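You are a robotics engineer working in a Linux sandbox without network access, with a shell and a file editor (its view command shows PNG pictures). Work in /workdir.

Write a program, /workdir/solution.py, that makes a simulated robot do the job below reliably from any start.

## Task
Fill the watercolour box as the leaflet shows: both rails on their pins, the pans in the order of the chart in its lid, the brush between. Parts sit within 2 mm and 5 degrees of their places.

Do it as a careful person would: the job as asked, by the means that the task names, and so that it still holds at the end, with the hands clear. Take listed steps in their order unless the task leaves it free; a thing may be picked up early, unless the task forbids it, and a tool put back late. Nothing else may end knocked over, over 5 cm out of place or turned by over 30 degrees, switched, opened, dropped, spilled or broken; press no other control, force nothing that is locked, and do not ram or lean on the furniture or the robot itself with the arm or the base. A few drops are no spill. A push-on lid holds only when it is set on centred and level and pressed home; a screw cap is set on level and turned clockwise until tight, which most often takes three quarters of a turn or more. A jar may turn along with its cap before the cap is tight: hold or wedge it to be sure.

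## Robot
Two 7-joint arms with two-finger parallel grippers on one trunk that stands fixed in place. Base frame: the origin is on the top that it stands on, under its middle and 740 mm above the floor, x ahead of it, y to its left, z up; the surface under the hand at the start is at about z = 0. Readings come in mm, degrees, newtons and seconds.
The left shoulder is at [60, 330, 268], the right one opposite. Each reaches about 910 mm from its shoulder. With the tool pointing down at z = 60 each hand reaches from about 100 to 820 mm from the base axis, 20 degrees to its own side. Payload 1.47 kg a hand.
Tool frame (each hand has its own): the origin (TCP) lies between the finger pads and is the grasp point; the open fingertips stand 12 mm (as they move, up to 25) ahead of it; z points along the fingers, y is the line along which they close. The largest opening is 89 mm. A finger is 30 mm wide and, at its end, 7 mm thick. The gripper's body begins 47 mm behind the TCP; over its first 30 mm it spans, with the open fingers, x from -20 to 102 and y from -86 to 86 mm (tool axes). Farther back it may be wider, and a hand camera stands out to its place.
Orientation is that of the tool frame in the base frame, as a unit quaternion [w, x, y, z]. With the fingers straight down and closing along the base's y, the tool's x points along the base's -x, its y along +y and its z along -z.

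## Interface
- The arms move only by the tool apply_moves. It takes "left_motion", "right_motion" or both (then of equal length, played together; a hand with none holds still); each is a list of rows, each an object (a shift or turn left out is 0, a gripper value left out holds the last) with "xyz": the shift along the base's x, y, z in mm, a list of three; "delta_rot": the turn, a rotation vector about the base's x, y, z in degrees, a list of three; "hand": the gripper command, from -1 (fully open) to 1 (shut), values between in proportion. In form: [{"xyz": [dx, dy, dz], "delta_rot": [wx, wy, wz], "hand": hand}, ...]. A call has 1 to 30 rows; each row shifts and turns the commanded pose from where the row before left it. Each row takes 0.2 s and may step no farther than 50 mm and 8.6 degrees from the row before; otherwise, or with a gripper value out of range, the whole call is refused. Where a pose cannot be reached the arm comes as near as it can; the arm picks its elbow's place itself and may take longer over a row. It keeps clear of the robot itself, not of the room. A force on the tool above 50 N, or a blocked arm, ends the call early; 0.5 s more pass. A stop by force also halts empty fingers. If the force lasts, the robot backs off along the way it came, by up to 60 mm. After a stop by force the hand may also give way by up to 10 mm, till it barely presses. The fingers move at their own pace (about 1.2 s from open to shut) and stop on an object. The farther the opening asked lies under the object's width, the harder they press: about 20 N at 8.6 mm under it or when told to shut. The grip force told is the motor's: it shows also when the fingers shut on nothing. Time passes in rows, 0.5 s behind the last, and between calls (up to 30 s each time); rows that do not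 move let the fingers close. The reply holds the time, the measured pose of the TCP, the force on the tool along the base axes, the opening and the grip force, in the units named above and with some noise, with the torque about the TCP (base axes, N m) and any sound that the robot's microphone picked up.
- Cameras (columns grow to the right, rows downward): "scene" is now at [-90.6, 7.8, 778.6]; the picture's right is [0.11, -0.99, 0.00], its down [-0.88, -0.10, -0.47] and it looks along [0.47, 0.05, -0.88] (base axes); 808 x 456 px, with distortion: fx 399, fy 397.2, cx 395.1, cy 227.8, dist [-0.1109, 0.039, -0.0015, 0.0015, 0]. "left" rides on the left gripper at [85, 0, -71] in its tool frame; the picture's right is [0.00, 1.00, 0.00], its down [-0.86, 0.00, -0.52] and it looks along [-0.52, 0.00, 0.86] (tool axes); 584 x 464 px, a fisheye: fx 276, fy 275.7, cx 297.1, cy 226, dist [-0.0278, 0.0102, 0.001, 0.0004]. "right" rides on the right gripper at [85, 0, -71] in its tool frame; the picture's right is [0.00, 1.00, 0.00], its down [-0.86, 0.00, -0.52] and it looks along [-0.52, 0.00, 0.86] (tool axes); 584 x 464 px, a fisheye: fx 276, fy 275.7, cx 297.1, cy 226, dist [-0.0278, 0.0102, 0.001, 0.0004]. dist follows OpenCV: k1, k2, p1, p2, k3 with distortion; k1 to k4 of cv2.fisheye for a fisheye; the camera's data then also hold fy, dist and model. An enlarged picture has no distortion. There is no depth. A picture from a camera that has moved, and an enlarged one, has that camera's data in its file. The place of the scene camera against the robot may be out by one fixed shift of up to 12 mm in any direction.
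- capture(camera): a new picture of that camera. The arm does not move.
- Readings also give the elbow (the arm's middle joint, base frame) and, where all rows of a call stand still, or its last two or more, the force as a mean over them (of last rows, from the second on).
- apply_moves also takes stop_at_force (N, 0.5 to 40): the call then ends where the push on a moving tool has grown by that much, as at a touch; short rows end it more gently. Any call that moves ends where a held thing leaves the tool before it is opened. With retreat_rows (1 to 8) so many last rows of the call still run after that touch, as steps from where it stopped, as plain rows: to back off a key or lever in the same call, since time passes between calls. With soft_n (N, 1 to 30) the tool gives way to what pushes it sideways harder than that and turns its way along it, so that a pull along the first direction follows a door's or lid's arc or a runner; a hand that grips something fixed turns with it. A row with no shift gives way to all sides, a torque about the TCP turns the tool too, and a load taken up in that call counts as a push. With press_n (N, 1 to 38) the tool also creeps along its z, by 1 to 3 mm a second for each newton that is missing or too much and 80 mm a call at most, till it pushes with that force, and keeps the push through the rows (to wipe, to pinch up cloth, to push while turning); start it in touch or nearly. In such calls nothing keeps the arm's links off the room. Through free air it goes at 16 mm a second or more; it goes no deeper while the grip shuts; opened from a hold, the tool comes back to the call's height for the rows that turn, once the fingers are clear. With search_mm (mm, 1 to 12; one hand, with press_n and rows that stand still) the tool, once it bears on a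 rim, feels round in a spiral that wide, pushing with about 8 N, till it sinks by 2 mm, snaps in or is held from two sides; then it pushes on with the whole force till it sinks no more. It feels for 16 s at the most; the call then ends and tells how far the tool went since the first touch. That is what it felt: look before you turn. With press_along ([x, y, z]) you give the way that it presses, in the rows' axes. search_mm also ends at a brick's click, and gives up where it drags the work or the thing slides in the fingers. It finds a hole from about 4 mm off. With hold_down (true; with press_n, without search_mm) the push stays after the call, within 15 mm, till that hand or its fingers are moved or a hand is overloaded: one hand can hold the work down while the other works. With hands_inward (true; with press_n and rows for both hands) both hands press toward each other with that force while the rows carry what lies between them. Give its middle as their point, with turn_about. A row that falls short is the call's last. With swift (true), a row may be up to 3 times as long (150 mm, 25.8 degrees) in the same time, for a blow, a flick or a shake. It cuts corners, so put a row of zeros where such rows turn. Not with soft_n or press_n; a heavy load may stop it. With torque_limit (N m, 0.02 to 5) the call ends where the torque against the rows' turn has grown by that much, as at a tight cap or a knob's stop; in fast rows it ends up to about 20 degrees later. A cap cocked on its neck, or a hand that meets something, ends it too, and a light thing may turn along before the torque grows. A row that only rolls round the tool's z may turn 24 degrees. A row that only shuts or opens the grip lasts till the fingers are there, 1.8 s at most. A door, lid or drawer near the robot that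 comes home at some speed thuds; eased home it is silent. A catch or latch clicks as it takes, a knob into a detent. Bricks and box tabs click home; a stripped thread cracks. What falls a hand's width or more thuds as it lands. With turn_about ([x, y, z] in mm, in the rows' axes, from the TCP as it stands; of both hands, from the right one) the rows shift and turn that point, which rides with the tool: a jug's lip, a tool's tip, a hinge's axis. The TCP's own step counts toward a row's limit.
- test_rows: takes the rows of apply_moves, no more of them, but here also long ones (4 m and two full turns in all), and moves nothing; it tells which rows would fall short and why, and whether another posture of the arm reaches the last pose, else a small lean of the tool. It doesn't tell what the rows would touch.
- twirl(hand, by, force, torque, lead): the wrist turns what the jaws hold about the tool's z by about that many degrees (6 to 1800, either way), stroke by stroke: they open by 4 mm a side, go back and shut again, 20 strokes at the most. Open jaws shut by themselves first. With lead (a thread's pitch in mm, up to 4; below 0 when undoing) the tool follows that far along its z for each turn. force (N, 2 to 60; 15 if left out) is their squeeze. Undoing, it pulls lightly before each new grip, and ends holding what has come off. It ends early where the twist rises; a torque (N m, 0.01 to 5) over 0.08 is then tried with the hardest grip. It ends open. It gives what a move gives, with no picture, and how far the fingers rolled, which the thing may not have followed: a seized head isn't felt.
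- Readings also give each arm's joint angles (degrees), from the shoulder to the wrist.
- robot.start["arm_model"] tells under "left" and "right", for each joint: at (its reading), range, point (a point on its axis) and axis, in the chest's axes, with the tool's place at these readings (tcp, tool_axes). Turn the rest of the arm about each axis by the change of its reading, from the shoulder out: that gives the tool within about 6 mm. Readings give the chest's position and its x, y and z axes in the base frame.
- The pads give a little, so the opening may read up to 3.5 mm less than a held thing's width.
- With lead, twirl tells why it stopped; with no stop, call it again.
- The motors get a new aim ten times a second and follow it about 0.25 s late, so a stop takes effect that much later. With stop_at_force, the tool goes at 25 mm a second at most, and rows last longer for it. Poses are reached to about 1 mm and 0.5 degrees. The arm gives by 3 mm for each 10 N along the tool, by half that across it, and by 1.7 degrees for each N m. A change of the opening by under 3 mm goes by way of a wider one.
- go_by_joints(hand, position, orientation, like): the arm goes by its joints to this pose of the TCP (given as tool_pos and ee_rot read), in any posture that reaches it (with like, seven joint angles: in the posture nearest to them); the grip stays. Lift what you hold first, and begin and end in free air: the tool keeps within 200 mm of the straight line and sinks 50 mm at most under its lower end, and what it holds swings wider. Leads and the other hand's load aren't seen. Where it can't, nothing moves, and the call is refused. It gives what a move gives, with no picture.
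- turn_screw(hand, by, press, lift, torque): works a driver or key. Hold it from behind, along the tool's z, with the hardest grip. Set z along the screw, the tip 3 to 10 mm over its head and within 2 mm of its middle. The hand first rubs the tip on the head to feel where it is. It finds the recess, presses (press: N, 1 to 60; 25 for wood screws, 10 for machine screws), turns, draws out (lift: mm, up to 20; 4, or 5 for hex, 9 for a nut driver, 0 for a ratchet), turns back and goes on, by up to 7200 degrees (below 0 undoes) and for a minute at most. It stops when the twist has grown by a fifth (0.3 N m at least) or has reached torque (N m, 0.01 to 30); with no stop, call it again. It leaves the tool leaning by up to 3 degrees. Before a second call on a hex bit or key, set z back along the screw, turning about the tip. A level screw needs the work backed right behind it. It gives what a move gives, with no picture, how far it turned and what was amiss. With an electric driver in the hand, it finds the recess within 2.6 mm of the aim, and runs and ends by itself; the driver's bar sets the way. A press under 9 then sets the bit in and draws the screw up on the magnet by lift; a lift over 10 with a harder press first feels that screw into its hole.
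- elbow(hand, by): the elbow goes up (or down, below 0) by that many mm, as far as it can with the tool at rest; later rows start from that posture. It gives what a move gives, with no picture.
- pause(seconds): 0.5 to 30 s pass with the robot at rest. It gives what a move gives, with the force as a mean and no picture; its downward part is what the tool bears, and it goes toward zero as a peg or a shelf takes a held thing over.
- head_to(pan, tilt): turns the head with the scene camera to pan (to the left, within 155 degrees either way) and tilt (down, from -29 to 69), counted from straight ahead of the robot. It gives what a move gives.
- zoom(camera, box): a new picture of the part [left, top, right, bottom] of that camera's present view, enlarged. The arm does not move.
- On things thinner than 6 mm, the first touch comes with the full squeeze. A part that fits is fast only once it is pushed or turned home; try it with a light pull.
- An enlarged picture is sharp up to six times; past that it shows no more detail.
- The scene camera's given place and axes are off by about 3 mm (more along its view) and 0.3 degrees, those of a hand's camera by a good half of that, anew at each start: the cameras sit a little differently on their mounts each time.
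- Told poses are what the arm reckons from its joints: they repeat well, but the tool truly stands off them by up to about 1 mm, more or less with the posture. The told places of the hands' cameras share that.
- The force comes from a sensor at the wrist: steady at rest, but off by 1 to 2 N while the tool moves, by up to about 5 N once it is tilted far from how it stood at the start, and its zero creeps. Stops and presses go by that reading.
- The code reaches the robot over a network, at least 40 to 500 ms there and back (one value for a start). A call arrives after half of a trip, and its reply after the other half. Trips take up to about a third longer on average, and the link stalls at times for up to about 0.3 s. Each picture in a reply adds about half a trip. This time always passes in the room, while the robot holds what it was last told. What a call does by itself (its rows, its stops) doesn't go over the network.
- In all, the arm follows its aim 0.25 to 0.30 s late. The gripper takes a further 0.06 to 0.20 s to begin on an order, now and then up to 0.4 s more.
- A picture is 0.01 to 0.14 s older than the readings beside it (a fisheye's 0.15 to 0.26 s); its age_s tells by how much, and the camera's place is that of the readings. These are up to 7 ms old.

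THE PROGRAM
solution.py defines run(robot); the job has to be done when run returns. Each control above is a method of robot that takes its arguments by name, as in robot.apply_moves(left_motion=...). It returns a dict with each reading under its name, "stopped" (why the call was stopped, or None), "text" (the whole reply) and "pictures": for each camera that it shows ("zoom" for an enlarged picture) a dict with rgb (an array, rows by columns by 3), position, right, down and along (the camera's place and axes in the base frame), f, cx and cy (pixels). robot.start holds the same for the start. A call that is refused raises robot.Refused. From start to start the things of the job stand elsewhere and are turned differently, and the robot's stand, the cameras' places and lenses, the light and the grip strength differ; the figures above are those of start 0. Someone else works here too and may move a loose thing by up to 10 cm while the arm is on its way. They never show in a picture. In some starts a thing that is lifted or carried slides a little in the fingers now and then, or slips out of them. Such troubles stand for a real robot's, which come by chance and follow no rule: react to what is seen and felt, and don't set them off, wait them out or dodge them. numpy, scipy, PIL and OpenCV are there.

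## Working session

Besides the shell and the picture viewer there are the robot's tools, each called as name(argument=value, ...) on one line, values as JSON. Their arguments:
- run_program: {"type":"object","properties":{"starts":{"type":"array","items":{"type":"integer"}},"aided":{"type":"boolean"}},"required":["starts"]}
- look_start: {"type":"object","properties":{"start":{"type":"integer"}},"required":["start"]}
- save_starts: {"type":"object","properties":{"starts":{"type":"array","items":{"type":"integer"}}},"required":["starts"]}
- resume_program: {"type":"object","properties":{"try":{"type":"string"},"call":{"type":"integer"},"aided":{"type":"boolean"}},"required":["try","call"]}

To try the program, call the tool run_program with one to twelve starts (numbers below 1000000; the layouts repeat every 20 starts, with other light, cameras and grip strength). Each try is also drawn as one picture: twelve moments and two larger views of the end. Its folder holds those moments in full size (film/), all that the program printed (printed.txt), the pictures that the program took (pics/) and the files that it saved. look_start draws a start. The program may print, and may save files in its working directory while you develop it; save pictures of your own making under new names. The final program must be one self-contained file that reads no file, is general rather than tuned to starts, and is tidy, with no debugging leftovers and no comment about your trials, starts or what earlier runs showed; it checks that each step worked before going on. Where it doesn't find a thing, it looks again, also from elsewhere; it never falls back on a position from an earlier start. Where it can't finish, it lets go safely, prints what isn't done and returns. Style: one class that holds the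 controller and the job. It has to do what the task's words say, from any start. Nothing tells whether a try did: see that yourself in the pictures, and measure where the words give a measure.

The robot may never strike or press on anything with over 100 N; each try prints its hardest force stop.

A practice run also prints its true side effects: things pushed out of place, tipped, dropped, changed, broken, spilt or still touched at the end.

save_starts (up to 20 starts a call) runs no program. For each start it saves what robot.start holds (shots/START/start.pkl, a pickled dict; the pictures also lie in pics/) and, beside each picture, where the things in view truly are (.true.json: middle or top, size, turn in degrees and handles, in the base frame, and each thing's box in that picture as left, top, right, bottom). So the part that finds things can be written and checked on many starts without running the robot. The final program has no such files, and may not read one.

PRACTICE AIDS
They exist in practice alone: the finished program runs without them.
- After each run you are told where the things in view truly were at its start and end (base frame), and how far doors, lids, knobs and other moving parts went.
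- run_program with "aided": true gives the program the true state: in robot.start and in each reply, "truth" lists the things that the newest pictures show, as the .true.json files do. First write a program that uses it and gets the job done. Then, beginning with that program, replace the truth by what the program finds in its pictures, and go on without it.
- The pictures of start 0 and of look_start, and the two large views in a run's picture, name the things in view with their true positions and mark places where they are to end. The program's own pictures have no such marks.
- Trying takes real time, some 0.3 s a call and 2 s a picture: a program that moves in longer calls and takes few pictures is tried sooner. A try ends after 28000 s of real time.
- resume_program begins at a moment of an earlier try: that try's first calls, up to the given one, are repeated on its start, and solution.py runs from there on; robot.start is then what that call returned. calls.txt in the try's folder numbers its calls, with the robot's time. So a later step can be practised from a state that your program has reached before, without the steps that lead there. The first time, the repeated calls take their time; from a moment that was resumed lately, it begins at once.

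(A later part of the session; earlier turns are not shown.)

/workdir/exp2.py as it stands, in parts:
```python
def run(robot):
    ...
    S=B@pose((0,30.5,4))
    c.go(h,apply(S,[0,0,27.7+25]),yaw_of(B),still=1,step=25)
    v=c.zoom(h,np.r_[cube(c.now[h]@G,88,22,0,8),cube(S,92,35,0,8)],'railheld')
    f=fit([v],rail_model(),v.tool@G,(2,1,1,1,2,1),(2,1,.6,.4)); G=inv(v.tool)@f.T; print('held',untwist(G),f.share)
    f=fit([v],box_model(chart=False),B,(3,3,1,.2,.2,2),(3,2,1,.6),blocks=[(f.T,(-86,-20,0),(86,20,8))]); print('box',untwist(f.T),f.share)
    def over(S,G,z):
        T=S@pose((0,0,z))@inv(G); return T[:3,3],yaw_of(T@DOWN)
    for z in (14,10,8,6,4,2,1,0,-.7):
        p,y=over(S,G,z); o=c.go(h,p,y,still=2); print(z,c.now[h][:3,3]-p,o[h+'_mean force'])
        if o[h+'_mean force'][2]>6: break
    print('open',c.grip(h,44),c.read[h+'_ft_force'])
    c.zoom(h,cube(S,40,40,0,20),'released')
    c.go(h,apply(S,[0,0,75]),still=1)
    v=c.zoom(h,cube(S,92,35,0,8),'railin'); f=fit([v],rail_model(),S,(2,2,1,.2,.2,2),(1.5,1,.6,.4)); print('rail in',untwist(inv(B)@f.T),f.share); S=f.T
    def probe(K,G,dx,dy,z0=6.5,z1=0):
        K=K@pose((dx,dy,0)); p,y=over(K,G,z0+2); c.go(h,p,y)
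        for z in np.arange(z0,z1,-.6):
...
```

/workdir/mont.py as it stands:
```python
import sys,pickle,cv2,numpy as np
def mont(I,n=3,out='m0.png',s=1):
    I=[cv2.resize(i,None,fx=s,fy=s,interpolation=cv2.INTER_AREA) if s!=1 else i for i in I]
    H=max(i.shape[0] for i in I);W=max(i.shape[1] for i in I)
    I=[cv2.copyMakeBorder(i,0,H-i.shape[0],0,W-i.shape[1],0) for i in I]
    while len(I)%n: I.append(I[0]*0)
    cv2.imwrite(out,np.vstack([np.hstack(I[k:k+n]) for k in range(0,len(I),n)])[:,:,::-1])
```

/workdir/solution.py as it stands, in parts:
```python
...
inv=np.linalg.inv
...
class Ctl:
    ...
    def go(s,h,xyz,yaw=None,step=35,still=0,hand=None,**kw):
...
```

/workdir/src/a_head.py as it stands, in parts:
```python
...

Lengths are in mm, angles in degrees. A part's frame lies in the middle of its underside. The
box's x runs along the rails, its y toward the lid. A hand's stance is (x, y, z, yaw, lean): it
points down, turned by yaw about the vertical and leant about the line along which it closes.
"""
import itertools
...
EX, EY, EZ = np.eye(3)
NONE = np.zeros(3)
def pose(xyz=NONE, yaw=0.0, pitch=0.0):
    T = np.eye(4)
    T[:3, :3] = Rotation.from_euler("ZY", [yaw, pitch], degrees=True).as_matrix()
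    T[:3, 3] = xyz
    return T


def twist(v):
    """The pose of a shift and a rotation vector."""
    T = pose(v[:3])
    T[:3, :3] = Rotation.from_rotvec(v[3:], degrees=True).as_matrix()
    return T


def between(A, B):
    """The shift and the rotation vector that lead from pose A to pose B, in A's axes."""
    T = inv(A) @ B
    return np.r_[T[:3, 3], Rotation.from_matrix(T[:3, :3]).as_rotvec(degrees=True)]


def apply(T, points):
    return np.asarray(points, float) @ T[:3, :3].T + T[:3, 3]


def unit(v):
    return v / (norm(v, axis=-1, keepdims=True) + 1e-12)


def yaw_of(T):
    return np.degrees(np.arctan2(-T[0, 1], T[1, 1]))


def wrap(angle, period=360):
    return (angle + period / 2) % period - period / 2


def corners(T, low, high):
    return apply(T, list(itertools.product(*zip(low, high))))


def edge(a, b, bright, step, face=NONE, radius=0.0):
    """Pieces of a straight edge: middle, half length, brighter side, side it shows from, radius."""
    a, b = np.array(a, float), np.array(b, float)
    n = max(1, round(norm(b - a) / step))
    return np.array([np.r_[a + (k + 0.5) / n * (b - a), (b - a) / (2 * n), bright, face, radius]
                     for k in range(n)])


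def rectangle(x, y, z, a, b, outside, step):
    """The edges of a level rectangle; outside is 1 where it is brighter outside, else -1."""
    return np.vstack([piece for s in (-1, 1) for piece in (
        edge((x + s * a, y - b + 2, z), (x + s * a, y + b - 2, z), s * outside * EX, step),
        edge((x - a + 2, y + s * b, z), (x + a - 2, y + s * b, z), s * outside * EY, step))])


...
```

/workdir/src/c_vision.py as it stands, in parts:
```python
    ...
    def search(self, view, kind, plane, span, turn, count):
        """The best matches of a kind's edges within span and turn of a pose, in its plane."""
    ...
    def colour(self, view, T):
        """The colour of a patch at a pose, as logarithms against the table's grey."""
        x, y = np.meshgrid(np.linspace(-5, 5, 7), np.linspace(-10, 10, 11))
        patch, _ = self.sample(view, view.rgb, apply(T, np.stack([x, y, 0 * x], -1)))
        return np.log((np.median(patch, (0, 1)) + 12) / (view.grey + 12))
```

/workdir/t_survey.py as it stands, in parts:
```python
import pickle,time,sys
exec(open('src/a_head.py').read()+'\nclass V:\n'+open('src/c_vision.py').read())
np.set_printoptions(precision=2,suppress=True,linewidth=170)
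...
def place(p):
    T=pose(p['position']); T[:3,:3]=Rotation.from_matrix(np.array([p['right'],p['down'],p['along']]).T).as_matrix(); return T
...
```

View /workdir/start0/pics/000_scene.png

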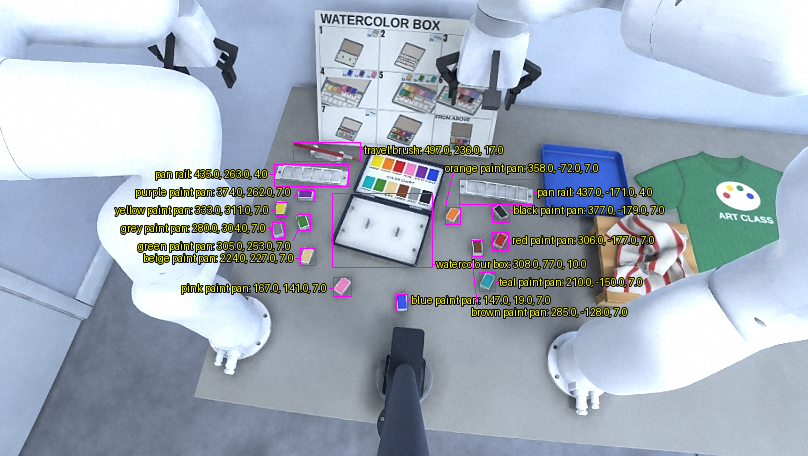

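```bash
cd /workdir; cat > chk.py <<'E'
import pickle,glob
exec(open('src/a_head.py').read())
np.set_printoptions(precision=1,suppress=True,linewidth=200)
for n in range(20):
    s=pickle.load(open(f'shots/{n}/start.pkl','rb')); out=[]
    for h in('left','right'):
        T=pose(s[h+'_tool_pos']); T[:3,:3]=Rotation.from_quat(np.roll(s[h+'_ee_rot'],-1)).as_matrix()
        p=s['pictures'][h]; C=pose(p['position']); C[:3,:3]=np.array([p['right'],p['down'],p['along']]).T
        M=pose((85,0,-71),0,-31)@pose(yaw=90)
        out+=[np.array(s[h+'_tool_pos']).round(),s[h+'_joint angles'][6],np.abs(between(T@M,C)).max().round(1)]
    print(n,*out,s['head pan, tilt'],np.array(s['pictures']['scene']['position']).round(),s['pictures']['scene']['rgb'].shape[:2],s['pictures']['left']['rgb'].shape[:2])
print(s.keys()); m=s['arm_model']['left']
for k,v in m.items(): print(k,v)
E
python3 chk.py
```

```text
0 [473. 436. 251.] 148.5 0.4 [455. -87. 266.] -148.5 0.6 [6.4, 62.1] [-91.   8. 779.] (456, 808) (464, 584)
1 [461. 445. 265.] 153.6 0.9 [512. -36. 240.] -142.7 1.2 [-2.1, 64.6] [-94.  -2. 776.] (456, 808) (464, 584)
2 [379. 323. 343.] -144.2 0.8 [462.  -7. 321.] -140.0 0.8 [5.0, 63.4] [-92.   6. 777.] (456, 808) (464, 584)
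3 [514. 332. 249.] -150.5 0.5 [390. -34. 311.] -138.4 0.6 [-0.1, 63.3] [-92.  -0. 777.] (456, 808) (464, 584)
4 [466. 439. 297.] 163.4 0.9 [516. -12. 263.] -140.1 1.0 [-4.0, 63.7] [-92.  -5. 777.] (456, 808) (464, 584)
5 [373. 273. 341.] -138.0 0.8 [383. -80. 287.] -141.1 0.9 [4.6, 63.2] [-92.   6. 777.] (456, 808) (464, 584)
6 [504. 419. 314.] 154.5 0.6 [389. -47. 292.] -139.7 0.7 [-1.2, 63.4] [-92.  -1. 777.] (456, 808) (464, 584)
7 [464. 443. 247.] 154.5 0.7 [457. -73. 240.] -147.0 0.5 [10.0, 61.8] [-91.  12. 779.] (456, 808) (464, 584)
8 [380. 265. 290.] -143.2 0.5 [501. -74. 277.] -147.7 0.6 [14.6, 61.7] [-92.  18. 779.] (456, 808) (464, 584)
9 [399. 367. 323.] 154.8 0.6 [497. -96. 243.] -150.4 0.7 [4.8, 63.0] [-92.   6. 777.] (456, 808) (464, 584)
10 [445. 461. 240.] 160.1 0.7 [462.   4. 322.] -139.1 0.8 [14.3, 62.6] [-93.  17. 778.] (456, 808) (464, 584)
11 [448. 289. 237.] -159.7 1.0 [382. -86. 328.] -141.3 0.5 [9.0, 62.7] [-92.  11. 778.] (456, 808) (464, 584)
12 [348. 305. 343.] -148.6 0.8 [534. -13. 267.] -140.1 0.7 [-8.3, 63.9] [-93. -10. 776.] (456, 808) (464, 584)
13 [412. 364. 271.] 163.4 0.6 [514. -10. 310.] -140.4 0.6 [14.6, 63.3] [-94.  17. 777.] (456, 808) (464, 584)
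14 [409. 375. 316.] -159.5 0.4 [543. -32. 235.] -141.4 0.6 [14.3, 62.8] [-93.  17. 778.] (456, 808) (464, 584)
15 [463. 443. 260.] 154.2 0.8 [461.  40. 341.] -136.3 0.6 [-0.3, 62.9] [-91.  -0. 778.] (456, 808) (464, 584)
16 [401. 353. 266.] 160.6 0.5 [390. -34. 278.] -138.4 0.7 [13.3, 61.3] [-91.  16. 780.] (456, 808) (464, 584)
17 [428. 404. 246.] 161.2 0.4 [462. -26. 314.] -142.2 0.8 [6.2, 60.6] [-89.   8. 780.] (456, 808) (464, 584)
18 [402. 389. 286.] 159.4 0.6 [462.  21. 304.] -137.6 0.7 [8.8, 63.4] [-93.  10. 777.] (456, 808) (464, 584)
19 [439. 440. 271.] 155.7 0.7 [459. -52. 248.] -144.9 0.7 [-1.8, 64.7] [-94.  -2. 775.] (456, 808) (464, 584)
dict_keys(['stopped', 'text', 'time_s', 'left_tool_pos', 'left_ee_rot', 'left_ft_force', 'left_moment', 'left_opening', 'left_grip_force', 'left_joint angles', 'left_elbow', 'right_tool_pos', 'right_ee_rot', 'right_ft_force', 'right_moment', 'right_opening', 'right_grip_force', 'right_joint angles', 'right_elbow', 'chest position', 'chest axes', 'head pan, tilt', 'pictures', 'arm_model'])
at [-48.55, -18.11, 28.66, 125.92, 9.13, 70.4, 155.71]
range [[-175.0, 175.0], [-116.0, 118.0], [-175.0, 175.0], [-3.0, 181.0], [-175.0, 175.0], [-95.0, 178.0], [-175.0, 175.0]]
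point [[60.0, 330.0, 0.0], [60.0, 330.0, 0.0], [-0.3, 261.7, 278.5], [47.6, 277.9, 292.8], [370.3, 409.4, 249.6], [370.3, 409.4, 249.6], [439.5, 440.5, 152.5]]
axis [[0.0, 0.0, -1.0], [-0.7495, 0.662, 0.0], [0.2057, 0.2329, -0.9505], [-0.3559, 0.9226, 0.1491], [-0.859, -0.3858, 0.3367], [-0.4098, 0.9122, -0.0004], [0.001, 0.0009, 1.0]]
slides [False, False, False, False, False, False, False]
tcp [439.4, 440.3, 2.7]
tool_axes [[-1.0, 0.0018, 0.001], [0.0018, 1.0, -0.0009], [-0.001, -0.0009, -1.0]]
```

```bash
cd /workdir/src; python3 - <<'E'
s=open('a_head.py').read()
s=s.replace('''Lengths are in mm, angles in degrees. A part's frame lies in the middle of its underside. The
box's x runs along the rails, its y toward the lid. A hand's stance is (x, y, z, yaw, lean): it
points down, turned by yaw about the vertical and leant about the line along which it closes.
''','''Lengths are in mm, angles in degrees, poses are 4 x 4 matrices. A part's frame lies in the middle
of its underside. The box's x runs along the rails, its y toward the lid. A block is a pose with
the low and the high corner of a cuboid in it.
''')
a=s.index('ROWS = ')
s=s[:a]+'''def rail_edges():
    return np.vstack(
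        [rectangle(x, 0, 7.55, 10.65, 16.65, 1, 5) for x in POCKETS]
        + [edge((-70, s * 19.5, 7.55), (70, s * 19.5, 7.55), -s * EY, 4) for s in (-1, 1)]
        + [edge((s * 86, -17, 3), (s * 86, 17, 3), -s * EX, 3) for s in (-1, 1)])
'''[:0]+'''def fingertip(opening):
    """How far the fingertips stand ahead of the tool's origin."""
    return np.sqrt(58 ** 2 - (opening / 2 - 8) ** 2) - 32.55


DOWN = np.diag([-1.0, 1.0, -1.0, 1.0])
MOUNT = pose((85, 0, -71), pitch=-31) @ pose(yaw=90)
WRIST = (0, 0, -247)
TRAVEL = 150
TABLE = (pose((315, 35, 0)), (-265, -365, 0), (265, 365, 20))
LEAFLET = (pose((520, 50, 0), pitch=30), (0, -260, 0), (200, 260, 330))

ROWS = (30.5, -30.5)
POCKETS = (np.arange(6) - 2.5) * 23.4
SWATCHES = [((k - 2.5) * 27.5, y, 4.0) for y in (174, 110) for k in range(6)]

# Each kind of part: its bounds and its turn of symmetry; its edges, the height of those that are
# searched for, the picture channel that shows them, how far a coarse picture shifts them and the
# search's grid (mm, degrees); the height of the fingertips in a grip, the openings on the way
# in, in the grip and on letting go, and the heights by which it is lowered into its place.
BOX = SimpleNamespace(
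    low=(-95, -67, 0), high=(95, 205, 20), period=360, level=4.0, channel="white", bleed=0, grid=(2.0, 3),
    edges=np.vstack(
        [rectangle(*at, 11.75, 16.75, 1, 12) for at in SWATCHES]
        + [edge(s * half * out - span * along + 4 * EZ, s * half * out + span * along + 4 * EZ,
                -s * out, 7, face=unit(-5 * s * out + EZ))
           for s in (-1, 1) for out, along, half, span in ((EX, EY, 89, 54), (EY, EX, 61, 82))]
        + [edge(s * half * out - span * along + 18.5 * EZ, s * half * out + span * along + 18.5 * EZ,
                -s * out, 7, face=unit(5 * s * out - EZ), radius=1.5)
           for s in (-1, 1) for out, along, half, span in ((EX, EY, 93.5, 49), (EY, EX, 65.5, 77))]))
RAIL = SimpleNamespace(
    low=(-86, -19.5, 0), high=(86, 19.5, 8), period=180, level=7.55, channel="white", bleed=0, grid=(1.5, 3),
    edges=np.vstack(
        [rectangle(x, 0, 7.55, 10.65, 16.65, 1, 5) for x in POCKETS]
        + [edge((-70, s * 19.5, 7.55), (70, s * 19.5, 7.55), -s * EY, 4) for s in (-1, 1)]
        + [edge((s * 86, -17, 3), (s * 86, 17, 3), -s * EX, 3) for s in (-1, 1)]),
    tips=3.5, wide=52, tight=31, loose=43, heights=(18, 14, 11, 9, 7, 5, 3, 1.5))
PAN = SimpleNamespace(
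    low=(-10, -16, 0), high=(10, 16, 13), period=180, level=13.0, channel="white", bleed=0.75, grid=(1.0, 6),
    edges=rectangle(0, 0, 13, 9, 15, 1, 2.5),
    tips=6.5, wide=42, tight=24, loose=37, heights=(16, 12, 9, 7.5, 6, 4, 2, 0.7))
BRUSH = SimpleNamespace(
    low=(-86, -4.5, 0), high=(86, 4.5, 9), period=360, level=4.5, channel="red", bleed=0, grid=(1.5, 2),
    edges=np.vstack(
        [edge((-80, 0, 4.5), (40, 0, 4.5), s * EY, 8, radius=-4.5) for s in (-1, 1)]
        + [edge((x, -1.5, z), (x, 1.5, z), side * EX, 0.6)
           for x, z, side in ((-86, 6.8, 1), (44, 8.9, -1), (66.5, 7.4, 1))]),
    tips=1.0, wide=22, tight=0, loose=12.5, heights=(16, 12, 9, 7, 5, 3, 1.5))

# The leaflet's steps: each part's place in the box, and how far along the box's x from its middle
# it is gripped, so that the fingers clear the pan before it and the brush's cradles.
STEPS = (
    [SimpleNamespace(name=f"rail {j + 1}", kind=RAIL, place=pose((0, y, 4)), offset=0, row=j)
     for j, y in enumerate(ROWS)]
    + [SimpleNamespace(name=f"pan {6 * j + k + 1}", kind=PAN, place=pose((POCKETS[k], y, 7)), offset=offset,
                       row=j, swatch=6 * j + k)
       for j, y in enumerate(ROWS) for k, offset in enumerate((0, 19.5, 5, 3.5, 17.5, 5))]
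    + [SimpleNamespace(name="brush", kind=BRUSH, place=pose((0, 0, 12)), offset=0)])
'''
open('a_head.py','w').write(s)
E
python3 - <<'E'
import pickle,sys
sys.path.insert(0,'/workdir')
L=pickle.load(open('/workdir/runs/010_start0/log.pkl','rb'))
print([ (l['tag'],l['rgb'].shape[:2],round(l['f'])) for l in L])
from mont import mont
mont([l['rgb'] for l in L[:9]],3,'/workdir/m0.png',.7)
E
```

```text
[('fing', (584, 584), 939), ('box', (584, 584), 472), ('rail', (584, 584), 562), ('railheld', (584, 584), 446), ('released', (584, 584), 656), ('railin', (584, 584), 551), ('pan', (584, 584), 1866), ('panheld', (584, 584), 1197), ('panheld', (584, 584), 1208), ('panheld', (584, 584), 1218), ('panheld', (584, 584), 1218), ('panheld', (584, 584), 1208), ('panheld', (584, 584), 1216), ('panheld', (584, 584), 1218), ('panheld', (584, 584), 1218), ('panheld', (584, 584), 1218), ('panheld', (584, 584), 1208), ('panheld', (584, 584), 1218), ('panheld', (584, 584), 1207), ('panheld', (584, 584), 1216), ('panheld', (584, 584), 1218), ('panheld', (584, 584), 1218)]
```

View /workdir/m0.png

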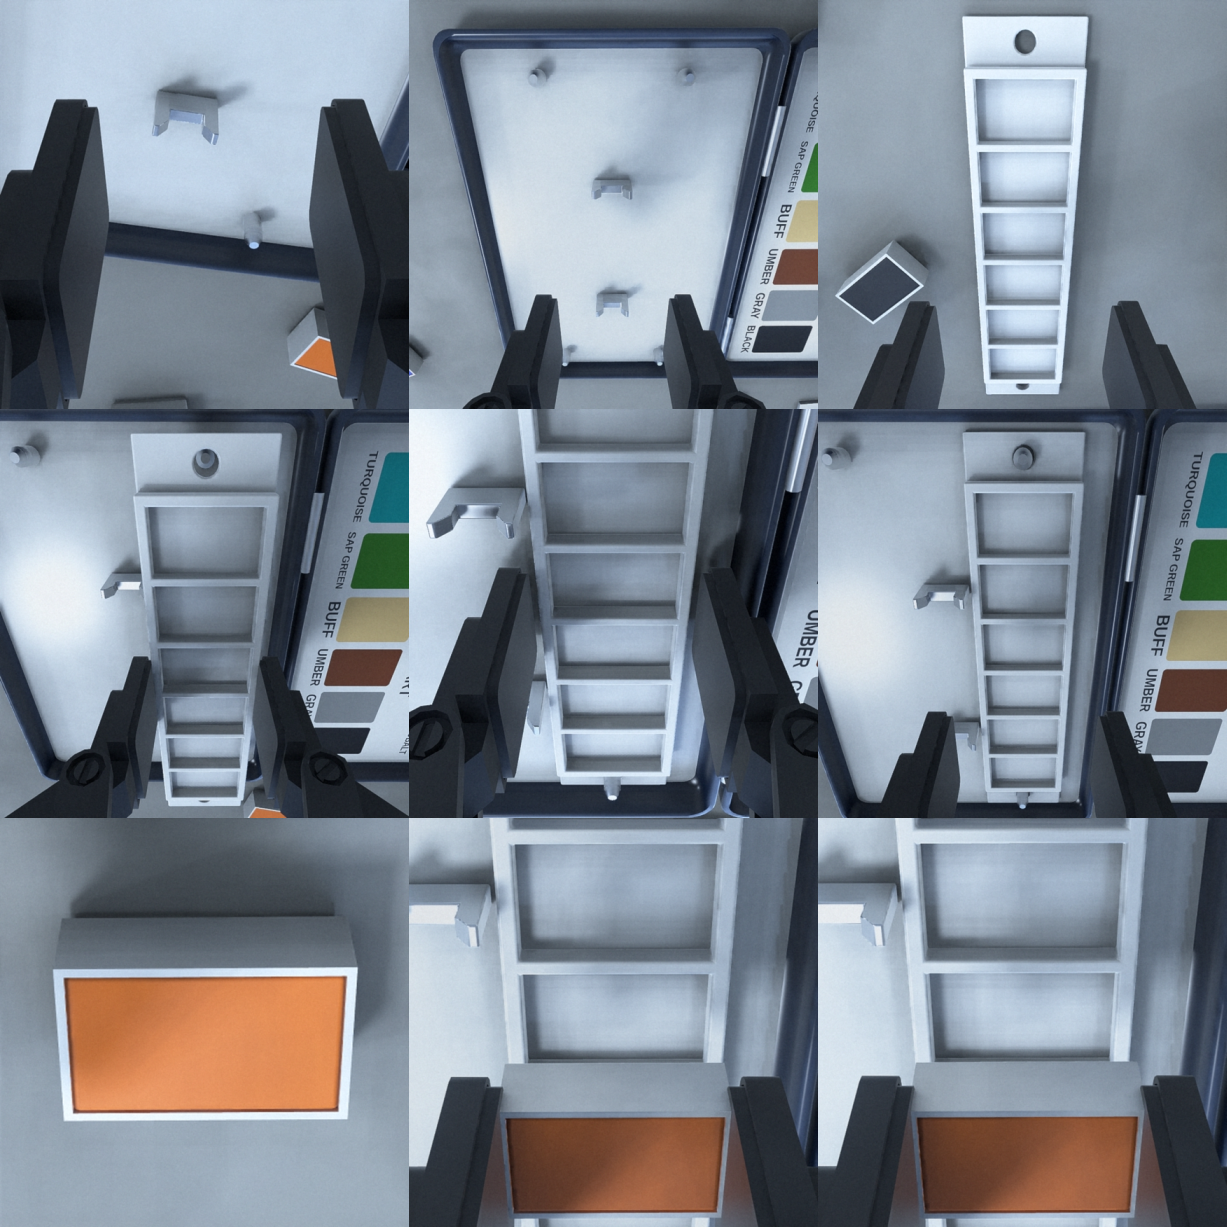

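```bash
cd /workdir/src; python3 - <<'E'
s=open('a_head.py').read()
s=s.replace('''def edge(a, b''','''def raised(T, height):
    return pose(height * EZ) @ T


def gap(points, blocks):
    """The least distance of points from blocks; below 0 where one lies inside."""
    least = np.inf
    for T, low, high in blocks:
        q = apply(inv(T), points)
        out = np.maximum(low - q, q - high)
        least = min(least, np.min(norm(np.maximum(out, 0), axis=1) + np.minimum(out.max(1), 0)))
    return least


def edge(a, b''')
open('a_head.py','w').write(s)
E
cat > b_init.py <<'E'


class BoxFiller:
    """Controls both arms and does the job. A stage that fails raises RuntimeError."""

    def __init__(self, robot):
        self.robot = robot
        self.hands = [
            SimpleNamespace(name=name, side=side, shoulder=np.array([60, 330 * side]), mount=MOUNT,
                            lens=robot.start["pictures"][name], load=None, parked=False,
                            park=pose(at, yaw) @ DOWN)
            for name, side, at, yaw in (("left", 1, (485, 444, 280), -135), ("right", -1, (478, -367, 280), -155))]
        self.box = None
        self.chart = None
        self.done = []
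        self.note(robot.start)
        for hand in self.hands:
            hand.aim = hand.T

E
cat > d_motion.py <<'E'
    # ---------------------------------------------------------------- moving the arms

    def note(self, reply):
        """Keeps the readings of a reply."""
        for hand in self.hands:
            hand.T = pose(reply[hand.name + "_tool_pos"])
            hand.T[:3, :3] = Rotation.from_quat(np.roll(reply[hand.name + "_ee_rot"], -1)).as_matrix()
            hand.opening = reply[hand.name + "_opening"]
            hand.turn = hand.side * reply[hand.name + "_joint angles"][6]
        return reply

    @staticmethod
    def polar(hand, T):
        """The wrist's distance and bearing from the shoulder; the tool's height, turn, lean and roll."""
        x, y = apply(T, WRIST)[:2] - hand.shoulder
        bearing = np.degrees(np.arctan2(y, x))
        yaw, lean, roll = Rotation.from_matrix((T @ DOWN)[:3, :3]).as_euler("ZYX", degrees=True)
        return np.array([np.hypot(x, y), bearing, T[2, 3], wrap(yaw - bearing + 180), lean, roll])

    def arc(self, hand, start, goal, count, turn=None):
        """So many poses from start to goal, round the shoulder and within the last joint's range."""
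        a, b = self.polar(hand, start), self.polar(hand, goal)
        if turn is not None:
            a[3] = turn + wrap(a[3] - turn)
        poses = []
        for radius, bearing, z, turn, lean, roll in np.linspace(a, b, count + 1):
            T = pose(z * EZ, turn + bearing - 180, lean) @ twist([0, 0, 0, roll, 0, 0]) @ DOWN
            T[:2, 3] = hand.shoulder + apply(pose(yaw=bearing), radius * EX)[:2] - apply(T, WRIST)[:2]
            poses.append(T)
        return poses

    @staticmethod
    def rows(poses):
        return [{"xyz": list(B[:3, 3] - A[:3, 3]),
                 "delta_rot": list(Rotation.from_matrix(B[:3, :3] @ A[:3, :3].T).as_rotvec(degrees=True))}
                for A, B in zip(poses, poses[1:])]

    def move(self, hand, goal, step=45, guard=None):
        """Moves a hand to a pose, at most step a row. Returns the force on the tool at rest there."""
        hand.parked = False
        coarse = self.rows(self.arc(hand, hand.aim, goal, 10, hand.turn))
        count = int(10 * max(max(norm(row["xyz"]) / step, norm(row["delta_rot"]) / 8) for row in coarse)) + 1
        rows = self.rows(self.arc(hand, hand.aim, goal, count, hand.turn)) + [{"xyz": [0, 0, 0]}] * 2
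        options = {"stop_at_force": guard} if guard else {}
        for end in range((len(rows) - 1) % 30 + 1, len(rows) + 1, 30):
            options[hand.name + "_motion"] = rows[max(0, end - 30):end]
            reply = self.note(self.robot.apply_moves(**options))
            if reply["stopped"]:
                break
        if reply["stopped"] or np.abs(between(goal, hand.T)).max() > 6:
            hand.aim = hand.T
            raise RuntimeError(reply["stopped"] or f"the {hand.name} arm fell short")
        hand.aim = goal
        return np.array(reply[hand.name + "_mean force"])

    def rise(self, hand, height):
        if hand.aim[2, 3] < height - 1:
            self.move(hand, raised(hand.aim, height - hand.aim[2, 3]))

    def descend(self, hand, goal, heights):
        """Comes down to a pose by stages, trimming away what the arm stays off its aim.

        It ends where something bears on the tool, and returns the height that is left.
        """
        trim, rest = NONE, None
        for height in heights:
            stage = goal @ pose(-height * EZ)
            force = self.move(hand, pose(trim) @ stage, guard=8)
            rest = force if rest is None else rest
            if norm(force - rest) > 2.5:
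                break
            trim = trim + 0.7 * (stage - hand.T)[:3, 3]
        return -between(goal, hand.T)[2]

    def grip(self, hand, opening):
        if abs(hand.opening - opening) > 1.5:
            self.note(self.robot.apply_moves(**{hand.name + "_motion": [{"hand": 1 - opening / 44.5}]}))

    def park(self, hand):
        """Takes an arm out of the head camera's view, with its elbow up."""
        if hand.parked:
            return
        self.rise(hand, TRAVEL)
        self.move(hand, hand.park)
        _, bearing, _, turn, _, _ = self.polar(hand, hand.park)
        self.note(self.robot.go_by_joints(
            hand=hand.name, position=list(hand.park[:3, 3]),
            orientation=list(np.roll(Rotation.from_matrix(hand.park[:3, :3]).as_quat(), 1)),
            like=[-hand.side * bearing, -8, 0, 117, 0, 71, hand.side * turn]))
        hand.parked = True

    def reaches(self, hand, route):
        """Whether the arm, from where it is, can follow a route of poses."""
        poses = [hand.aim]
        for goal in route:
            poses += self.arc(hand, poses[-1], goal, 30 // len(route))[1:]
        return "every row is in reach" in self.robot.test_rows(**{hand.name + "_motion": self.rows(poses)})["text"]

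E
cat > e_find.py <<'E'
    # ---------------------------------------------------------------- finding things

    def zoom(self, camera, box):
        """An enlarged picture of a box of pixels, and the pose of its camera as told."""
        height, width = self.robot.start["pictures"][camera]["rgb"].shape[:2]
        box = np.clip(np.round(box), (0, 0, 40, 40), (width - 40, height - 40, width, height)).astype(int)
        picture = self.robot.zoom(camera=camera, box=box.tolist())["pictures"]["zoom"]
        told = pose(picture["position"])
        told[:3, :3] = Rotation.from_matrix(np.transpose([picture[k] for k in ("right", "down", "along")])).as_matrix()
        return picture, told

    def overlook(self, points):
        """The head camera's view of points of the room."""
        lens = self.head
        q = (points - lens["position"]) @ np.transpose([lens[k] for k in ("right", "down", "along")])
        matrix = np.array([[lens["f"], 0, lens["cx"]], [0, lens["fy"], lens["cy"]], [0, 0, 1]])
        u = cv2.projectPoints(q, NONE, NONE, matrix, np.array(lens["dist"]))[0][:, 0]
        return self.view_of(*self.zoom("scene", np.r_[u.min(0), u.max(0)]))

    def look(self, hand, points):
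        """A hand camera's view of points of the room, with the fingers and their load as blocks."""
        q = apply(inv(hand.T @ hand.mount), points)
        q = np.clip(q[:, :2] / np.maximum(q[:, 2:], 1), -0.9, 0.9)
        q = np.array([[q[:, 0].min(), q[:, 1].min()], [q[:, 0].max(), q[:, 1].max()]])
        lens = hand.lens
        angle = np.arctan(norm(q, axis=1, keepdims=True))
        u = unit(q) * angle * (1 + lens["dist"][0] * angle ** 2) * lens["f"] + (lens["cx"], lens["cy"])
        picture, told = self.zoom(hand.name, u.ravel())
        tool = hand.T.copy()
        tool[:3, :3] = told[:3, :3] @ MOUNT[:3, :3].T
        view = self.view_of(picture, tool @ hand.mount)
        view.tool, half, tip = tool, hand.opening / 2, fingertip(hand.opening)
        for side in (pose(), pose(yaw=180)):
            view.blocks += [(tool @ side, (-16.5, half, -20), (16.5, half + 7.5, tip)),
                            (tool @ side, (-16.5, half, -20), (16.5, half + 13, tip - 12)),
                            (tool @ side, (-16.5, half, -60), (16.5, half + 40, tip - 35))]
        return view

    def seated_blocks(self):
        return [(self.box @ step.place, step.kind.low, step.kind.high) for step in self.done]

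    def calibrate(self, hand):
        """Measures where a hand's camera sits on its mount, by the fingers' edges."""
        self.grip(hand, 40)
        for height in (100, 130, 160):
            self.move(hand, raised(self.box @ DOWN, TRAVEL))
            self.move(hand, raised(self.box @ DOWN, height))
            half, tip = hand.opening / 2, fingertip(hand.opening)
            fingers = SimpleNamespace(channel="white", bleed=0, edges=np.vstack([
                piece for s in (-1, 1) for piece in (
                    edge((15.9, s * (half + 7), tip - 18), (15.9, s * (half + 7), tip - 6), s * EY, 2),
                    edge((15, s * (half + 2.5), tip - 1), (15, s * (half + 5.5), tip - 1), EZ, 1),
                    edge((9, s * half, tip - 0.96), (-9, s * half, tip - 0.96), EZ, 3),
                    edge((-14.6, s * half, tip - 8), (-14.6, s * half, tip - 24), -EX, 2.7))]))
            view = self.look(hand, corners(hand.T, (-16, -half - 10, tip - 25), (16, half + 10, tip + 3)))
            view.blocks = []
            seen = self.fit([view], fingers, view.tool, (2, 2, 3, 0.05, 0.05, 0.15), 4)
            if seen.share > 0.7:
                hand.mount = pose(-between(view.tool, seen.T)[:3]) @ MOUNT
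                break
        self.park(hand)

    def overviews(self):
        """Views of the table: the head's, then, for what that misses, the hands' from above."""
        for hand in self.hands:
            self.park(hand)
        yield self.overlook(corners(*TABLE)), TABLE[0], TABLE[2][:2]
        for hand in self.hands:
            for x, y in ((330, 230), (330, 20), (170, 60)):
                self.move(hand, pose((x, hand.side * y, 260), -90) @ DOWN)
                below = pose(apply(hand.T, (-90, 0, 260)))
                yield self.look(hand, corners(below, (-300, -300, 0), (300, 300, 0))), below, (230, 230)
            self.park(hand)

    def find_box(self, view, plane, span):
        """Takes the box's pose and the chart's colours from a view of the table, if it shows them."""
        seen = max((self.fit([view], BOX, T, (5, 5, 10, 0.3, 0.3, 3), 4)
                    for T in self.search(view, BOX, plane, span, 180, 3)), key=lambda seen: seen.count)
        if seen.share < 0.7 or seen.count < 100:
            return False
        view.T = raised(view.T, -seen.T[2, 3])
        self.box = pose(seen.T[:3, 3] * (1, 1, 0), yaw_of(seen.T))
        self.chart = np.array([self.colour(view, self.box @ pose(at)) for at in SWATCHES])
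        return True

    def find_loose(self, view, kind, plane, span):
        """The poses of a kind's parts that a view shows outside their places, the surest first."""
        height, count, share = {id(PAN): (0, 120, 0.9), id(RAIL): (0, 8, 0.85), id(BRUSH): (12, 8, 0.75)}[id(kind)]
        spread = (3, 3, 0.3 if kind is PAN else 4, 0.3, 0.3, 4)
        fits = [self.fit([view], kind, T, spread, 2)
                for T in self.search(view, kind, raised(plane, height), span, kind.period / 2, count)]
        fits.sort(key=lambda seen: -(seen.contrast if kind is PAN else seen.share))
        taken = [(self.box @ step.place)[:2, 3] for step in self.done if step.kind is kind]
        taken += list(apply(self.box, SWATCHES)[:, :2]) if kind is PAN else []
        poses = []
        for seen in fits:
            apart = all(norm(seen.T[:2, 3] - at) > (13 if kind is PAN else 30) for at in taken)
            whole = seen.count > 0.7 * len(kind.edges) and seen.share > share
            if apart and whole and (kind is not PAN or seen.contrast > 40) and gap([seen.T[:3, 3]], [LEAFLET]) > -25:
                poses.append(pose(np.r_[seen.T[:2, 3], height], yaw_of(seen.T)))
                taken.append(seen.T[:2, 3])
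        return poses

    def unlikeness(self, view, T):
        """How far the paint of a pan is from each colour of the chart."""
        apart = self.colour(view, T @ pose(13 * EZ)) - self.chart
        return norm(apart - 0.6 * apart.mean(1, keepdims=True), axis=1)

    def pan_for(self, step, view, pans):
        """Of the loose pans, the one that the chart has in a step's place, in a list."""
        open_steps = [other for other in STEPS if other.kind is PAN and other not in self.done]
        costs = np.reshape([self.unlikeness(view, T) for T in pans], (-1, 12))[:, [s.swatch for s in open_steps]]
        return [pans[i] for i, j in zip(*linear_sum_assignment(np.minimum(costs, 0.6)))
                if open_steps[j] is step and costs[i, j] < 0.5]

    def survey(self, step):
        """Finds the box and the parts that fit a step. Returns their poses and all loose parts as blocks."""
        loose, box_seen = [], False
        for view, plane, span in self.overviews():
            box_seen = box_seen or self.find_box(view, plane, span)
            if not box_seen:
                continue
            wanted = []
            for kind in (RAIL, PAN, BRUSH):
                left = sum(other.kind is kind and other not in self.done for other in STEPS)
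                poses = self.find_loose(view, kind, plane, span)[:left + 3 * (kind is PAN)] if left else []
                loose += [(T, kind.low, kind.high) for T in poses]
                if kind is step.kind:
                    wanted = self.pan_for(step, view, poses) if kind is PAN else poses
            if wanted:
                return wanted, loose
        raise RuntimeError(f"{step.name if box_seen else 'the box'} is not in sight")

    def match(self, view, kind, guess, span, turn=12):
        """The pose of a thing that lies level within span and turn of a guess."""
        seen = max((self.fit([view], kind, T, LEVEL, 2.5)
                    for T in self.search(view, kind, guess, (span, span), turn, 3)), key=lambda seen: seen.count)
        if seen.share < 0.6 or seen.count < 20:
            raise RuntimeError("a thing is no longer where it was seen")
        return seen.T

    def sight(self, hand, step):
        """Measures a step's place from above. Returns its pose and a view of it and of the hand's load."""
        view = self.look(hand, corners(self.box, (-105, -75, 4), (105, 130, 4)))
        load = [(view.tool @ hand.load.grasp, step.kind.low, step.kind.high)] if hand.load else []
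        fingers = view.blocks
        view.blocks = fingers + load + self.seated_blocks()
        try:
            self.box = self.match(view, BOX, self.box, 22)
        except RuntimeError:
            view.blocks = fingers + load
            self.box = self.match(view, BOX, self.box, 120, 45)
        self.box = pose(self.box[:3, 3] * (1, 1, 0), yaw_of(self.box))
        place = self.box @ step.place
        if step.kind is PAN and norm((place - hand.T)[:2, 3]) < 45:
            points = [corners(place, (-30, -24, 5), (18, 24, 5))] + [corners(*block) for block in load]
            view = self.look(hand, np.vstack(points))
            view.blocks += load + [block for block in self.seated_blocks() if block[1] is PAN.low]
            rail = STEPS[step.row].place
            seen = self.fit([view], RAIL, self.box @ rail, (1.5, 1.5, 0.2, 0.2, 0.2, 0.5), 2)
            if seen.share > 0.5:
                place = seen.T @ inv(rail) @ step.place
        view.blocks = fingers
        return pose(place[:3, 3], yaw_of(place)), view

E
cat > f_job.py <<'E'
    # ---------------------------------------------------------------- choosing a grip

    @staticmethod
    def hold(kind, offset=0.0, yaw=0, lean=0):
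        """A grip as the tool's pose in the part's frame, with the width that it spans."""
        width = 2 * kind.high[1 if yaw % 180 == 0 else 0]
        side = np.copysign(1, lean)
        corner = pose((offset, 0, 3.5 if lean else kind.tips), yaw) @ pose((side * (45 - abs(lean)) / 3, 0, 0), pitch=lean)
        return corner @ pose((-15 * side, 0, fingertip(width))) @ DOWN, width

    @staticmethod
    def outline(opening):
        """Points on the fingers, their links and the camera, in the tool's frame."""
        half, tip = opening / 2, fingertip(opening)
        return np.array([(x, s * (half + out), tip - back) for s in (-1, 1) for x in np.linspace(-16, 16, 7)
                         for out, back in ((0, 0), (7, 0), (12.5, 12), (40, 70))]
                        + [(102, y, -61) for y in (-25, 0, 25)])

    def free_spot(self, kind, near, obstacles):
        """A pose on the bare table that both hands reach, close to a pose."""
        spots = [pose((x, y, 0), yaw_of(self.box)) for x in range(150, 440, 20) for y in range(-220, 260, 20)
                 if all(240 < norm((x, y) - hand.shoulder) < 660 for hand in self.hands)]
        ring = [(x, y, 5) for x in np.linspace(kind.low[0], kind.high[0], 7) for y in (kind.low[1], 0, kind.high[1])]
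        return max(spots, key=lambda T: min(gap(apply(T, ring), obstacles), 40) - 0.03 * norm((T - near)[:2, 3]))

    def route(self, plan):
        """The tool's poses from above a part to above where it is to go."""
        taken, given = plan.part @ plan.grip, plan.goal @ plan.grip
        above = taken @ pose(-55 * EZ)
        return [raised(above, TRAVEL - above[2, 3]), above, taken, raised(taken, CARRY - plan.part[2, 3]),
                raised(given, CARRY - plan.goal[2, 3]), given]

    def cost(self, plan, kind, obstacles):
        """How near a plan comes to the arm's limits, to other things and to the leaflet."""
        route = self.route(plan)
        radius, _, _, turn, _, _ = np.transpose([self.polar(plan.hand, T) for T in route])
        if radius.min() < 190 or radius.max() > 715 or np.abs(turn).max() > 168:
            return np.inf
        hand = self.outline(plan.width + kind.wide - 2 * kind.high[1])
        carried = np.vstack([hand, corners(inv(plan.grip), kind.low, kind.high)])
        swept = np.vstack([apply(T, carried) for T in [route[2]] + self.arc(plan.hand, route[3], route[4], 6)])
        return (np.abs(radius - 440).max() / 15 + max(0, np.abs(turn).max() - 130) / 2
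                + abs(wrap(yaw_of(route[3]) - yaw_of(route[4]))) / 20
                + 60 * np.exp(-gap(apply(route[2], hand), obstacles) / 5) + 40 * np.exp(-gap(swept, [LEAFLET]) / 12))

    def choose(self, step, parts, loose):
        """The best plan that an arm can follow: into the box, or else to a spot for a better grip."""
        kind, plans = step.kind, []
        for part in parts:
            obstacles = [block for block in loose if norm((block[0] - part)[:2, 3]) > 10]
            obstacles.append((self.box, BOX.low, BOX.high))
            spot = self.free_spot(kind, part, obstacles + [(part, kind.low, kind.high)])
            ways = [(self.box @ step.place, yaw / 30, self.hold(kind, step.offset, yaw)) for yaw in (0, 180)]
            ways += [(spot, 70 + abs(lean) / 3 + yaw % 180 / 9, self.hold(kind, 0, yaw, lean))
                     for yaw in range(0, 360, 90 if kind is PAN else 180)
                     for lean in ((0, 20, -20, 30, 45) if kind is PAN else (0,))]
            for hand, flip, (goal, extra, (grip, width)) in itertools.product(
                    self.hands, range(0, 360, kind.period), ways):
                plan = SimpleNamespace(hand=hand, part=part @ pose(yaw=flip), goal=goal, grip=grip, width=width,
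                                       final=goal is not spot)
                plans.append((extra + self.cost(plan, kind, obstacles), plan))
        for cost, plan in sorted(plans, key=lambda pair: pair[0])[:12]:
            if np.isfinite(cost) and self.reaches(plan.hand, self.route(plan)):
                return plan
        raise RuntimeError(f"no hand reaches {step.name}")

    # ---------------------------------------------------------------- handling a part

    def pick(self, plan, kind):
        """Measures a part from close by, grips it and lifts it."""
        hand, part = plan.hand, plan.part
        high, above = self.route(plan)[:2]
        self.move(hand, high)
        self.grip(hand, plan.width + kind.wide - 2 * kind.high[1])
        self.move(hand, above)
        view = self.look(hand, corners(part, np.subtract(kind.low, (22, 22, 0)), np.add(kind.high, (22, 22, 0))))
        part = self.match(view, kind, part, 22)
        self.move(hand, part @ plan.grip @ pose(-25 * EZ))
        view = self.look(hand, corners(part, np.subtract(kind.low, (4, 4, 0)), np.add(kind.high, (4, 4, 0))))
        part = self.match(view, kind, part, 4, 0)
        part = pose(part[:3, 3], yaw_of(part))
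        if self.descend(hand, part @ plan.grip, (16, 10, 6, 3, 1, 0)) > 1.2:
            raise RuntimeError("the fingers met something on the way down")
        slip = between(part @ plan.grip, hand.T)
        self.grip(hand, plan.width + kind.tight - 2 * kind.high[1])
        hand.load = SimpleNamespace(kind=kind, width=plan.width, home=part,
                                    grasp=inv(plan.grip @ pose(slip[:3] * (1, 0, 1))))
        if not self.holds(hand):
            raise RuntimeError("the grip missed")
        self.move(hand, raised(hand.aim, CARRY - part[2, 3]), step=15)

    @staticmethod
    def holds(hand):
        return hand.load is not None and -4 < hand.opening - hand.load.width < 2

    def carry(self, hand, T):
        """Brings the hand's load over a pose, at carrying height."""
        self.move(hand, raised(T, CARRY - T[2, 3]) @ inv(hand.load.grasp), step=25)

    def let_go(self, hand):
        """Opens the fingers a little and draws them back."""
        load, hand.load = hand.load, None
        self.grip(hand, load.width + load.kind.loose - 2 * load.kind.high[1])
        self.move(hand, hand.aim @ pose(-28 * EZ), step=10)

    def set_down(self, hand, T):
        """Sets the hand's load down at a pose on the table."""
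        self.carry(hand, T)
        self.descend(hand, T @ inv(hand.load.grasp), (16, 12, 9, 6, 4, 2, 0.5))
        self.let_go(hand)

    def check_grasp(self, hand, view):
        """Measures how the load sits in the fingers."""
        load = hand.load
        guess = view.tool @ load.grasp
        spread = (3, 0.3, 0.1, 0.2, 0.2, 0.3) if load.kind is PAN else (3, 0.3, 1, 0.2, 2, 0.3)
        seen = self.fit([view], load.kind, guess, spread, 3)
        moved = np.abs(between(guess, seen.T))
        if seen.share < 0.6 or moved.max() > (1 if load.kind is PAN else 2.5):
            raise RuntimeError("the part has slid in the fingers")
        return load.grasp @ pose(between(guess, seen.T)[:3] * (1, 0, 0))

    def hover(self, hand, step):
        """Brings the load to where the camera shows both it and its place. Returns both poses."""
        ahead = pose((16 * (step.kind is PAN) * np.sign(hand.load.grasp[0, 0] * -1), 0, 0))
        for _ in range(4):
            expected = self.box @ step.place
            self.carry(hand, expected @ ahead)
            place, view = self.sight(hand, step)
            if np.abs(between(expected, place)).max() < 4:
                return place, self.check_grasp(hand, view)
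        raise RuntimeError("the box does not keep its place")

    def insert(self, hand, step):
        """Lowers the hand's load into its place and lets go."""
        for miss in ((0, 0), (0, 0), (1.2, 0), (-1.2, 0), (0, 1.2), (0, -1.2)):
            place, grasp = self.hover(hand, step)
            goal = place @ pose((*miss, 0)) @ inv(grasp)
            self.move(hand, raised(goal, CARRY - place[2, 3]), step=15)
            if self.descend(hand, goal, step.kind.heights) < step.kind.heights[-1] + 1.5:
                return self.let_go(hand)
            self.move(hand, raised(goal, CARRY - place[2, 3]), step=15)
        raise RuntimeError(f"{step.name} does not go in")

    def sits(self, hand, step):
        """Whether the hand's camera shows a step's part in its place."""
        place, view = self.sight(hand, step)
        seen = self.fit([view], step.kind, place, (2, 2, 0.2, 0.3, 0.3, 3), 2.5)
        off = between(place, seen.T)
        return seen.share > 0.6 and norm(off[:3]) < 1.6 and norm(off[3:]) < 4

    def recover(self):
        """Sets down what a hand still holds and takes the hands up."""
        for hand in self.hands:
            if self.holds(hand):
                self.move(hand, raised(hand.aim, max(0, CARRY - (hand.aim @ hand.load.grasp)[2, 3])), step=15)
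                self.set_down(hand, hand.load.home)
            hand.load = None
            self.rise(hand, TRAVEL)

    # ---------------------------------------------------------------- the job

    def attempt(self, step):
        """One try at a step; it may end with the part only moved to a better spot."""
        plan = self.choose(step, *self.survey(step))
        for hand in self.hands:
            if hand is not plan.hand:
                self.park(hand)
        self.pick(plan, step.kind)
        if not plan.final:
            plan.hand.load.home = plan.goal
            return self.set_down(plan.hand, plan.goal)
        self.insert(plan.hand, step)
        if self.sits(plan.hand, step):
            self.done.append(step)

    def work(self):
        self.head = self.robot.head_to(pan=0, tilt=62)["pictures"]["scene"]
        if not any(self.find_box(*overview) for overview in self.overviews()):
            return print("Not done: the box is not in sight.")
        for hand in self.hands:
            self.calibrate(hand)
        for step in STEPS:
            for _ in range(8):
                try:
                    self.attempt(step)
                except RuntimeError as trouble:
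                    print(f"{step.name}: {trouble}")
                    self.recover()
                if step in self.done:
                    break
            else:
                print("Not done:", step.name)
                break
        for hand in self.hands:
            self.park(hand)
E
cat > g_run.py <<'E'


def run(robot):
    BoxFiller(robot).work()
E
python3 - <<'E'
s=open('a_head.py').read()
s=s.replace("TRAVEL = 150\n","TRAVEL, CARRY = 150, 32\nLEVEL = (3, 3, 0.2, 0.2, 0.2, 3)\n")
open('a_head.py','w').write(s)
s=open('c_vision.py').read()
print(repr(s[-60:]))
E
cat > z_dev.py <<'E'


import pickle, time, traceback
np.set_printoptions(precision=2, suppress=True, linewidth=200)
LOG = open('log.txt', 'w')
def log(*a): print(*a, file=LOG, flush=True)
def brief(T): return np.r_[T[:3, 3], yaw_of(T)]
NAMES = {id(BOX): 'box', id(RAIL): 'rail', id(PAN): 'pan', id(BRUSH): 'brush'}
class Counting:
    def __init__(s, robot): s.r = robot; s.n = 0; s.start = robot.start; s.Refused = robot.Refused; s.last = None
    def __getattr__(s, k):
        f = getattr(s.r, k)
        def g(**kw):
            s.n += 1; o = f(**kw); s.last = o
            if o.get('stopped'): log('   STOPPED', s.n, o['stopped'])
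            return o
        return g
class Dev(BoxFiller):
    nview = 0; quiet = False
    def view_of(self, picture, place):
        v = BoxFiller.view_of(picture, place); v.n = self.nview; self.nview += 1
        ok, jpg = cv2.imencode('.jpg', picture['rgb'][:, :, ::-1], [1, 95]); self.views.append(v); self.jpgs.append(jpg)
        for old in self.views[:-3]:
            old.rgb = old.white = old.red = None
        return v
    def save(self):
        pickle.dump([dict(jpg=j, T=v.T, f=v.f, centre=v.centre, blocks=v.blocks, tool=getattr(v, 'tool', None)) for v, j in zip(self.views, self.jpgs)], open('views.pkl', 'wb'))
    def fit(self, views, kind, guess, spread, reach):
        f = super().fit(views, kind, guess, spread, reach)
        if not self.quiet: log(f'     fit v{[v.n for v in views]}', NAMES.get(id(kind), 'fingers'), brief(f.T), 'd', between(guess, f.T), f'share {f.share:.2f} n {f.count} c {f.contrast:.0f}')
        return f
    def match(self, view, kind, guess, *a, **k):
        q, self.quiet = self.quiet, True
        try: T = super().match(view, kind, guess, *a, **k)
        except RuntimeError: log(f'     match v{view.n}', NAMES[id(kind)], 'FAILED', brief(guess)); raise
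        finally: self.quiet = q
        f = BoxFiller.fit(self, [view], kind, T, (.01,) * 6, .5)
        log(f'     match v{view.n}', NAMES[id(kind)], brief(T), 'd', between(guess, T), f'share {f.share:.2f} n {f.count}'); return T
    def find_box(self, view, *a):
        self.quiet = True; r = super().find_box(view, *a); self.quiet = False
        log(f'   box v{view.n}', r, brief(self.box) if r else ''); return r
    def find_loose(self, view, kind, *a):
        self.quiet = True; r = super().find_loose(view, kind, *a); self.quiet = False
        log('   loose', NAMES[id(kind)], len(r), [tuple(int(x) for x in brief(T)[[0, 1, 3]]) for T in r] if len(r) < 5 else ''); return r
    def choose(self, step, *a):
        p = super().choose(step, *a)
        log('   plan', p.hand.name, 'final' if p.final else 'RELOCATE', brief(p.part), 'grip', self.polar(p.hand, p.part @ p.grip), 'goal', brief(p.goal), self.polar(p.hand, p.goal @ p.grip)[3]); return p
    def reaches(self, hand, route):
        r = super().reaches(hand, route)
        if not r: log('   unreachable', hand.name, self.robot.last['text'][:200].replace('\n', ' '))
        return r
    def descend(self, hand, goal, heights):
        h = super().descend(hand, goal, heights)
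        log(f'    descend c{self.robot.n} left {h:.2f}', between(goal, hand.T), 'F', self.robot.last[hand.name + '_mean force']); return h
    def grip(self, hand, w):
        super().grip(hand, w); log(f'    grip {w} -> {hand.opening}')
    def sits(self, hand, step):
        r = super().sits(hand, step); log('   sits', r)
        if not r: print(step.name, 'does not sit, call', self.robot.n)
        return r
    def attempt(self, step):
        log(f'== {step.name} call {self.robot.n} t {time.time() - self.t0:.0f}')
        try: return super().attempt(step)
        except RuntimeError as e: log('  TROUBLE', self.robot.n, e); raise
def run(robot):
    d = Dev(Counting(robot)); d.views = []; d.jpgs = []; d.t0 = time.time()
    try: d.work()
    except Exception: print(traceback.format_exc()[-900:])
    finally: d.save(); print('calls', d.robot.n, 'real', round(time.time() - d.t0), 'done', len(d.done))
E
cat > ../mk.sh <<'E'
#!/bin/sh
cd /workdir/src
cat a_head.py b_init.py c_vision.py d_motion.py e_find.py f_job.py g_run.py > ../final.py
if [ "$1" = final ]; then cp ../final.py ../solution.py; else cat ../final.py z_dev.py $1 > ../solution.py; fi
python3 -m py_compile ../solution.py && wc -l ../final.py
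E
chmod +x ../mk.sh; ../mk.sh; grep -n "head_to" -A3 ../runs/*/calls.txt | head
```

```text
'np.log((np.median(patch, (0, 1)) + 12) / (view.grey + 12))\n\n'
755 ../final.py
```

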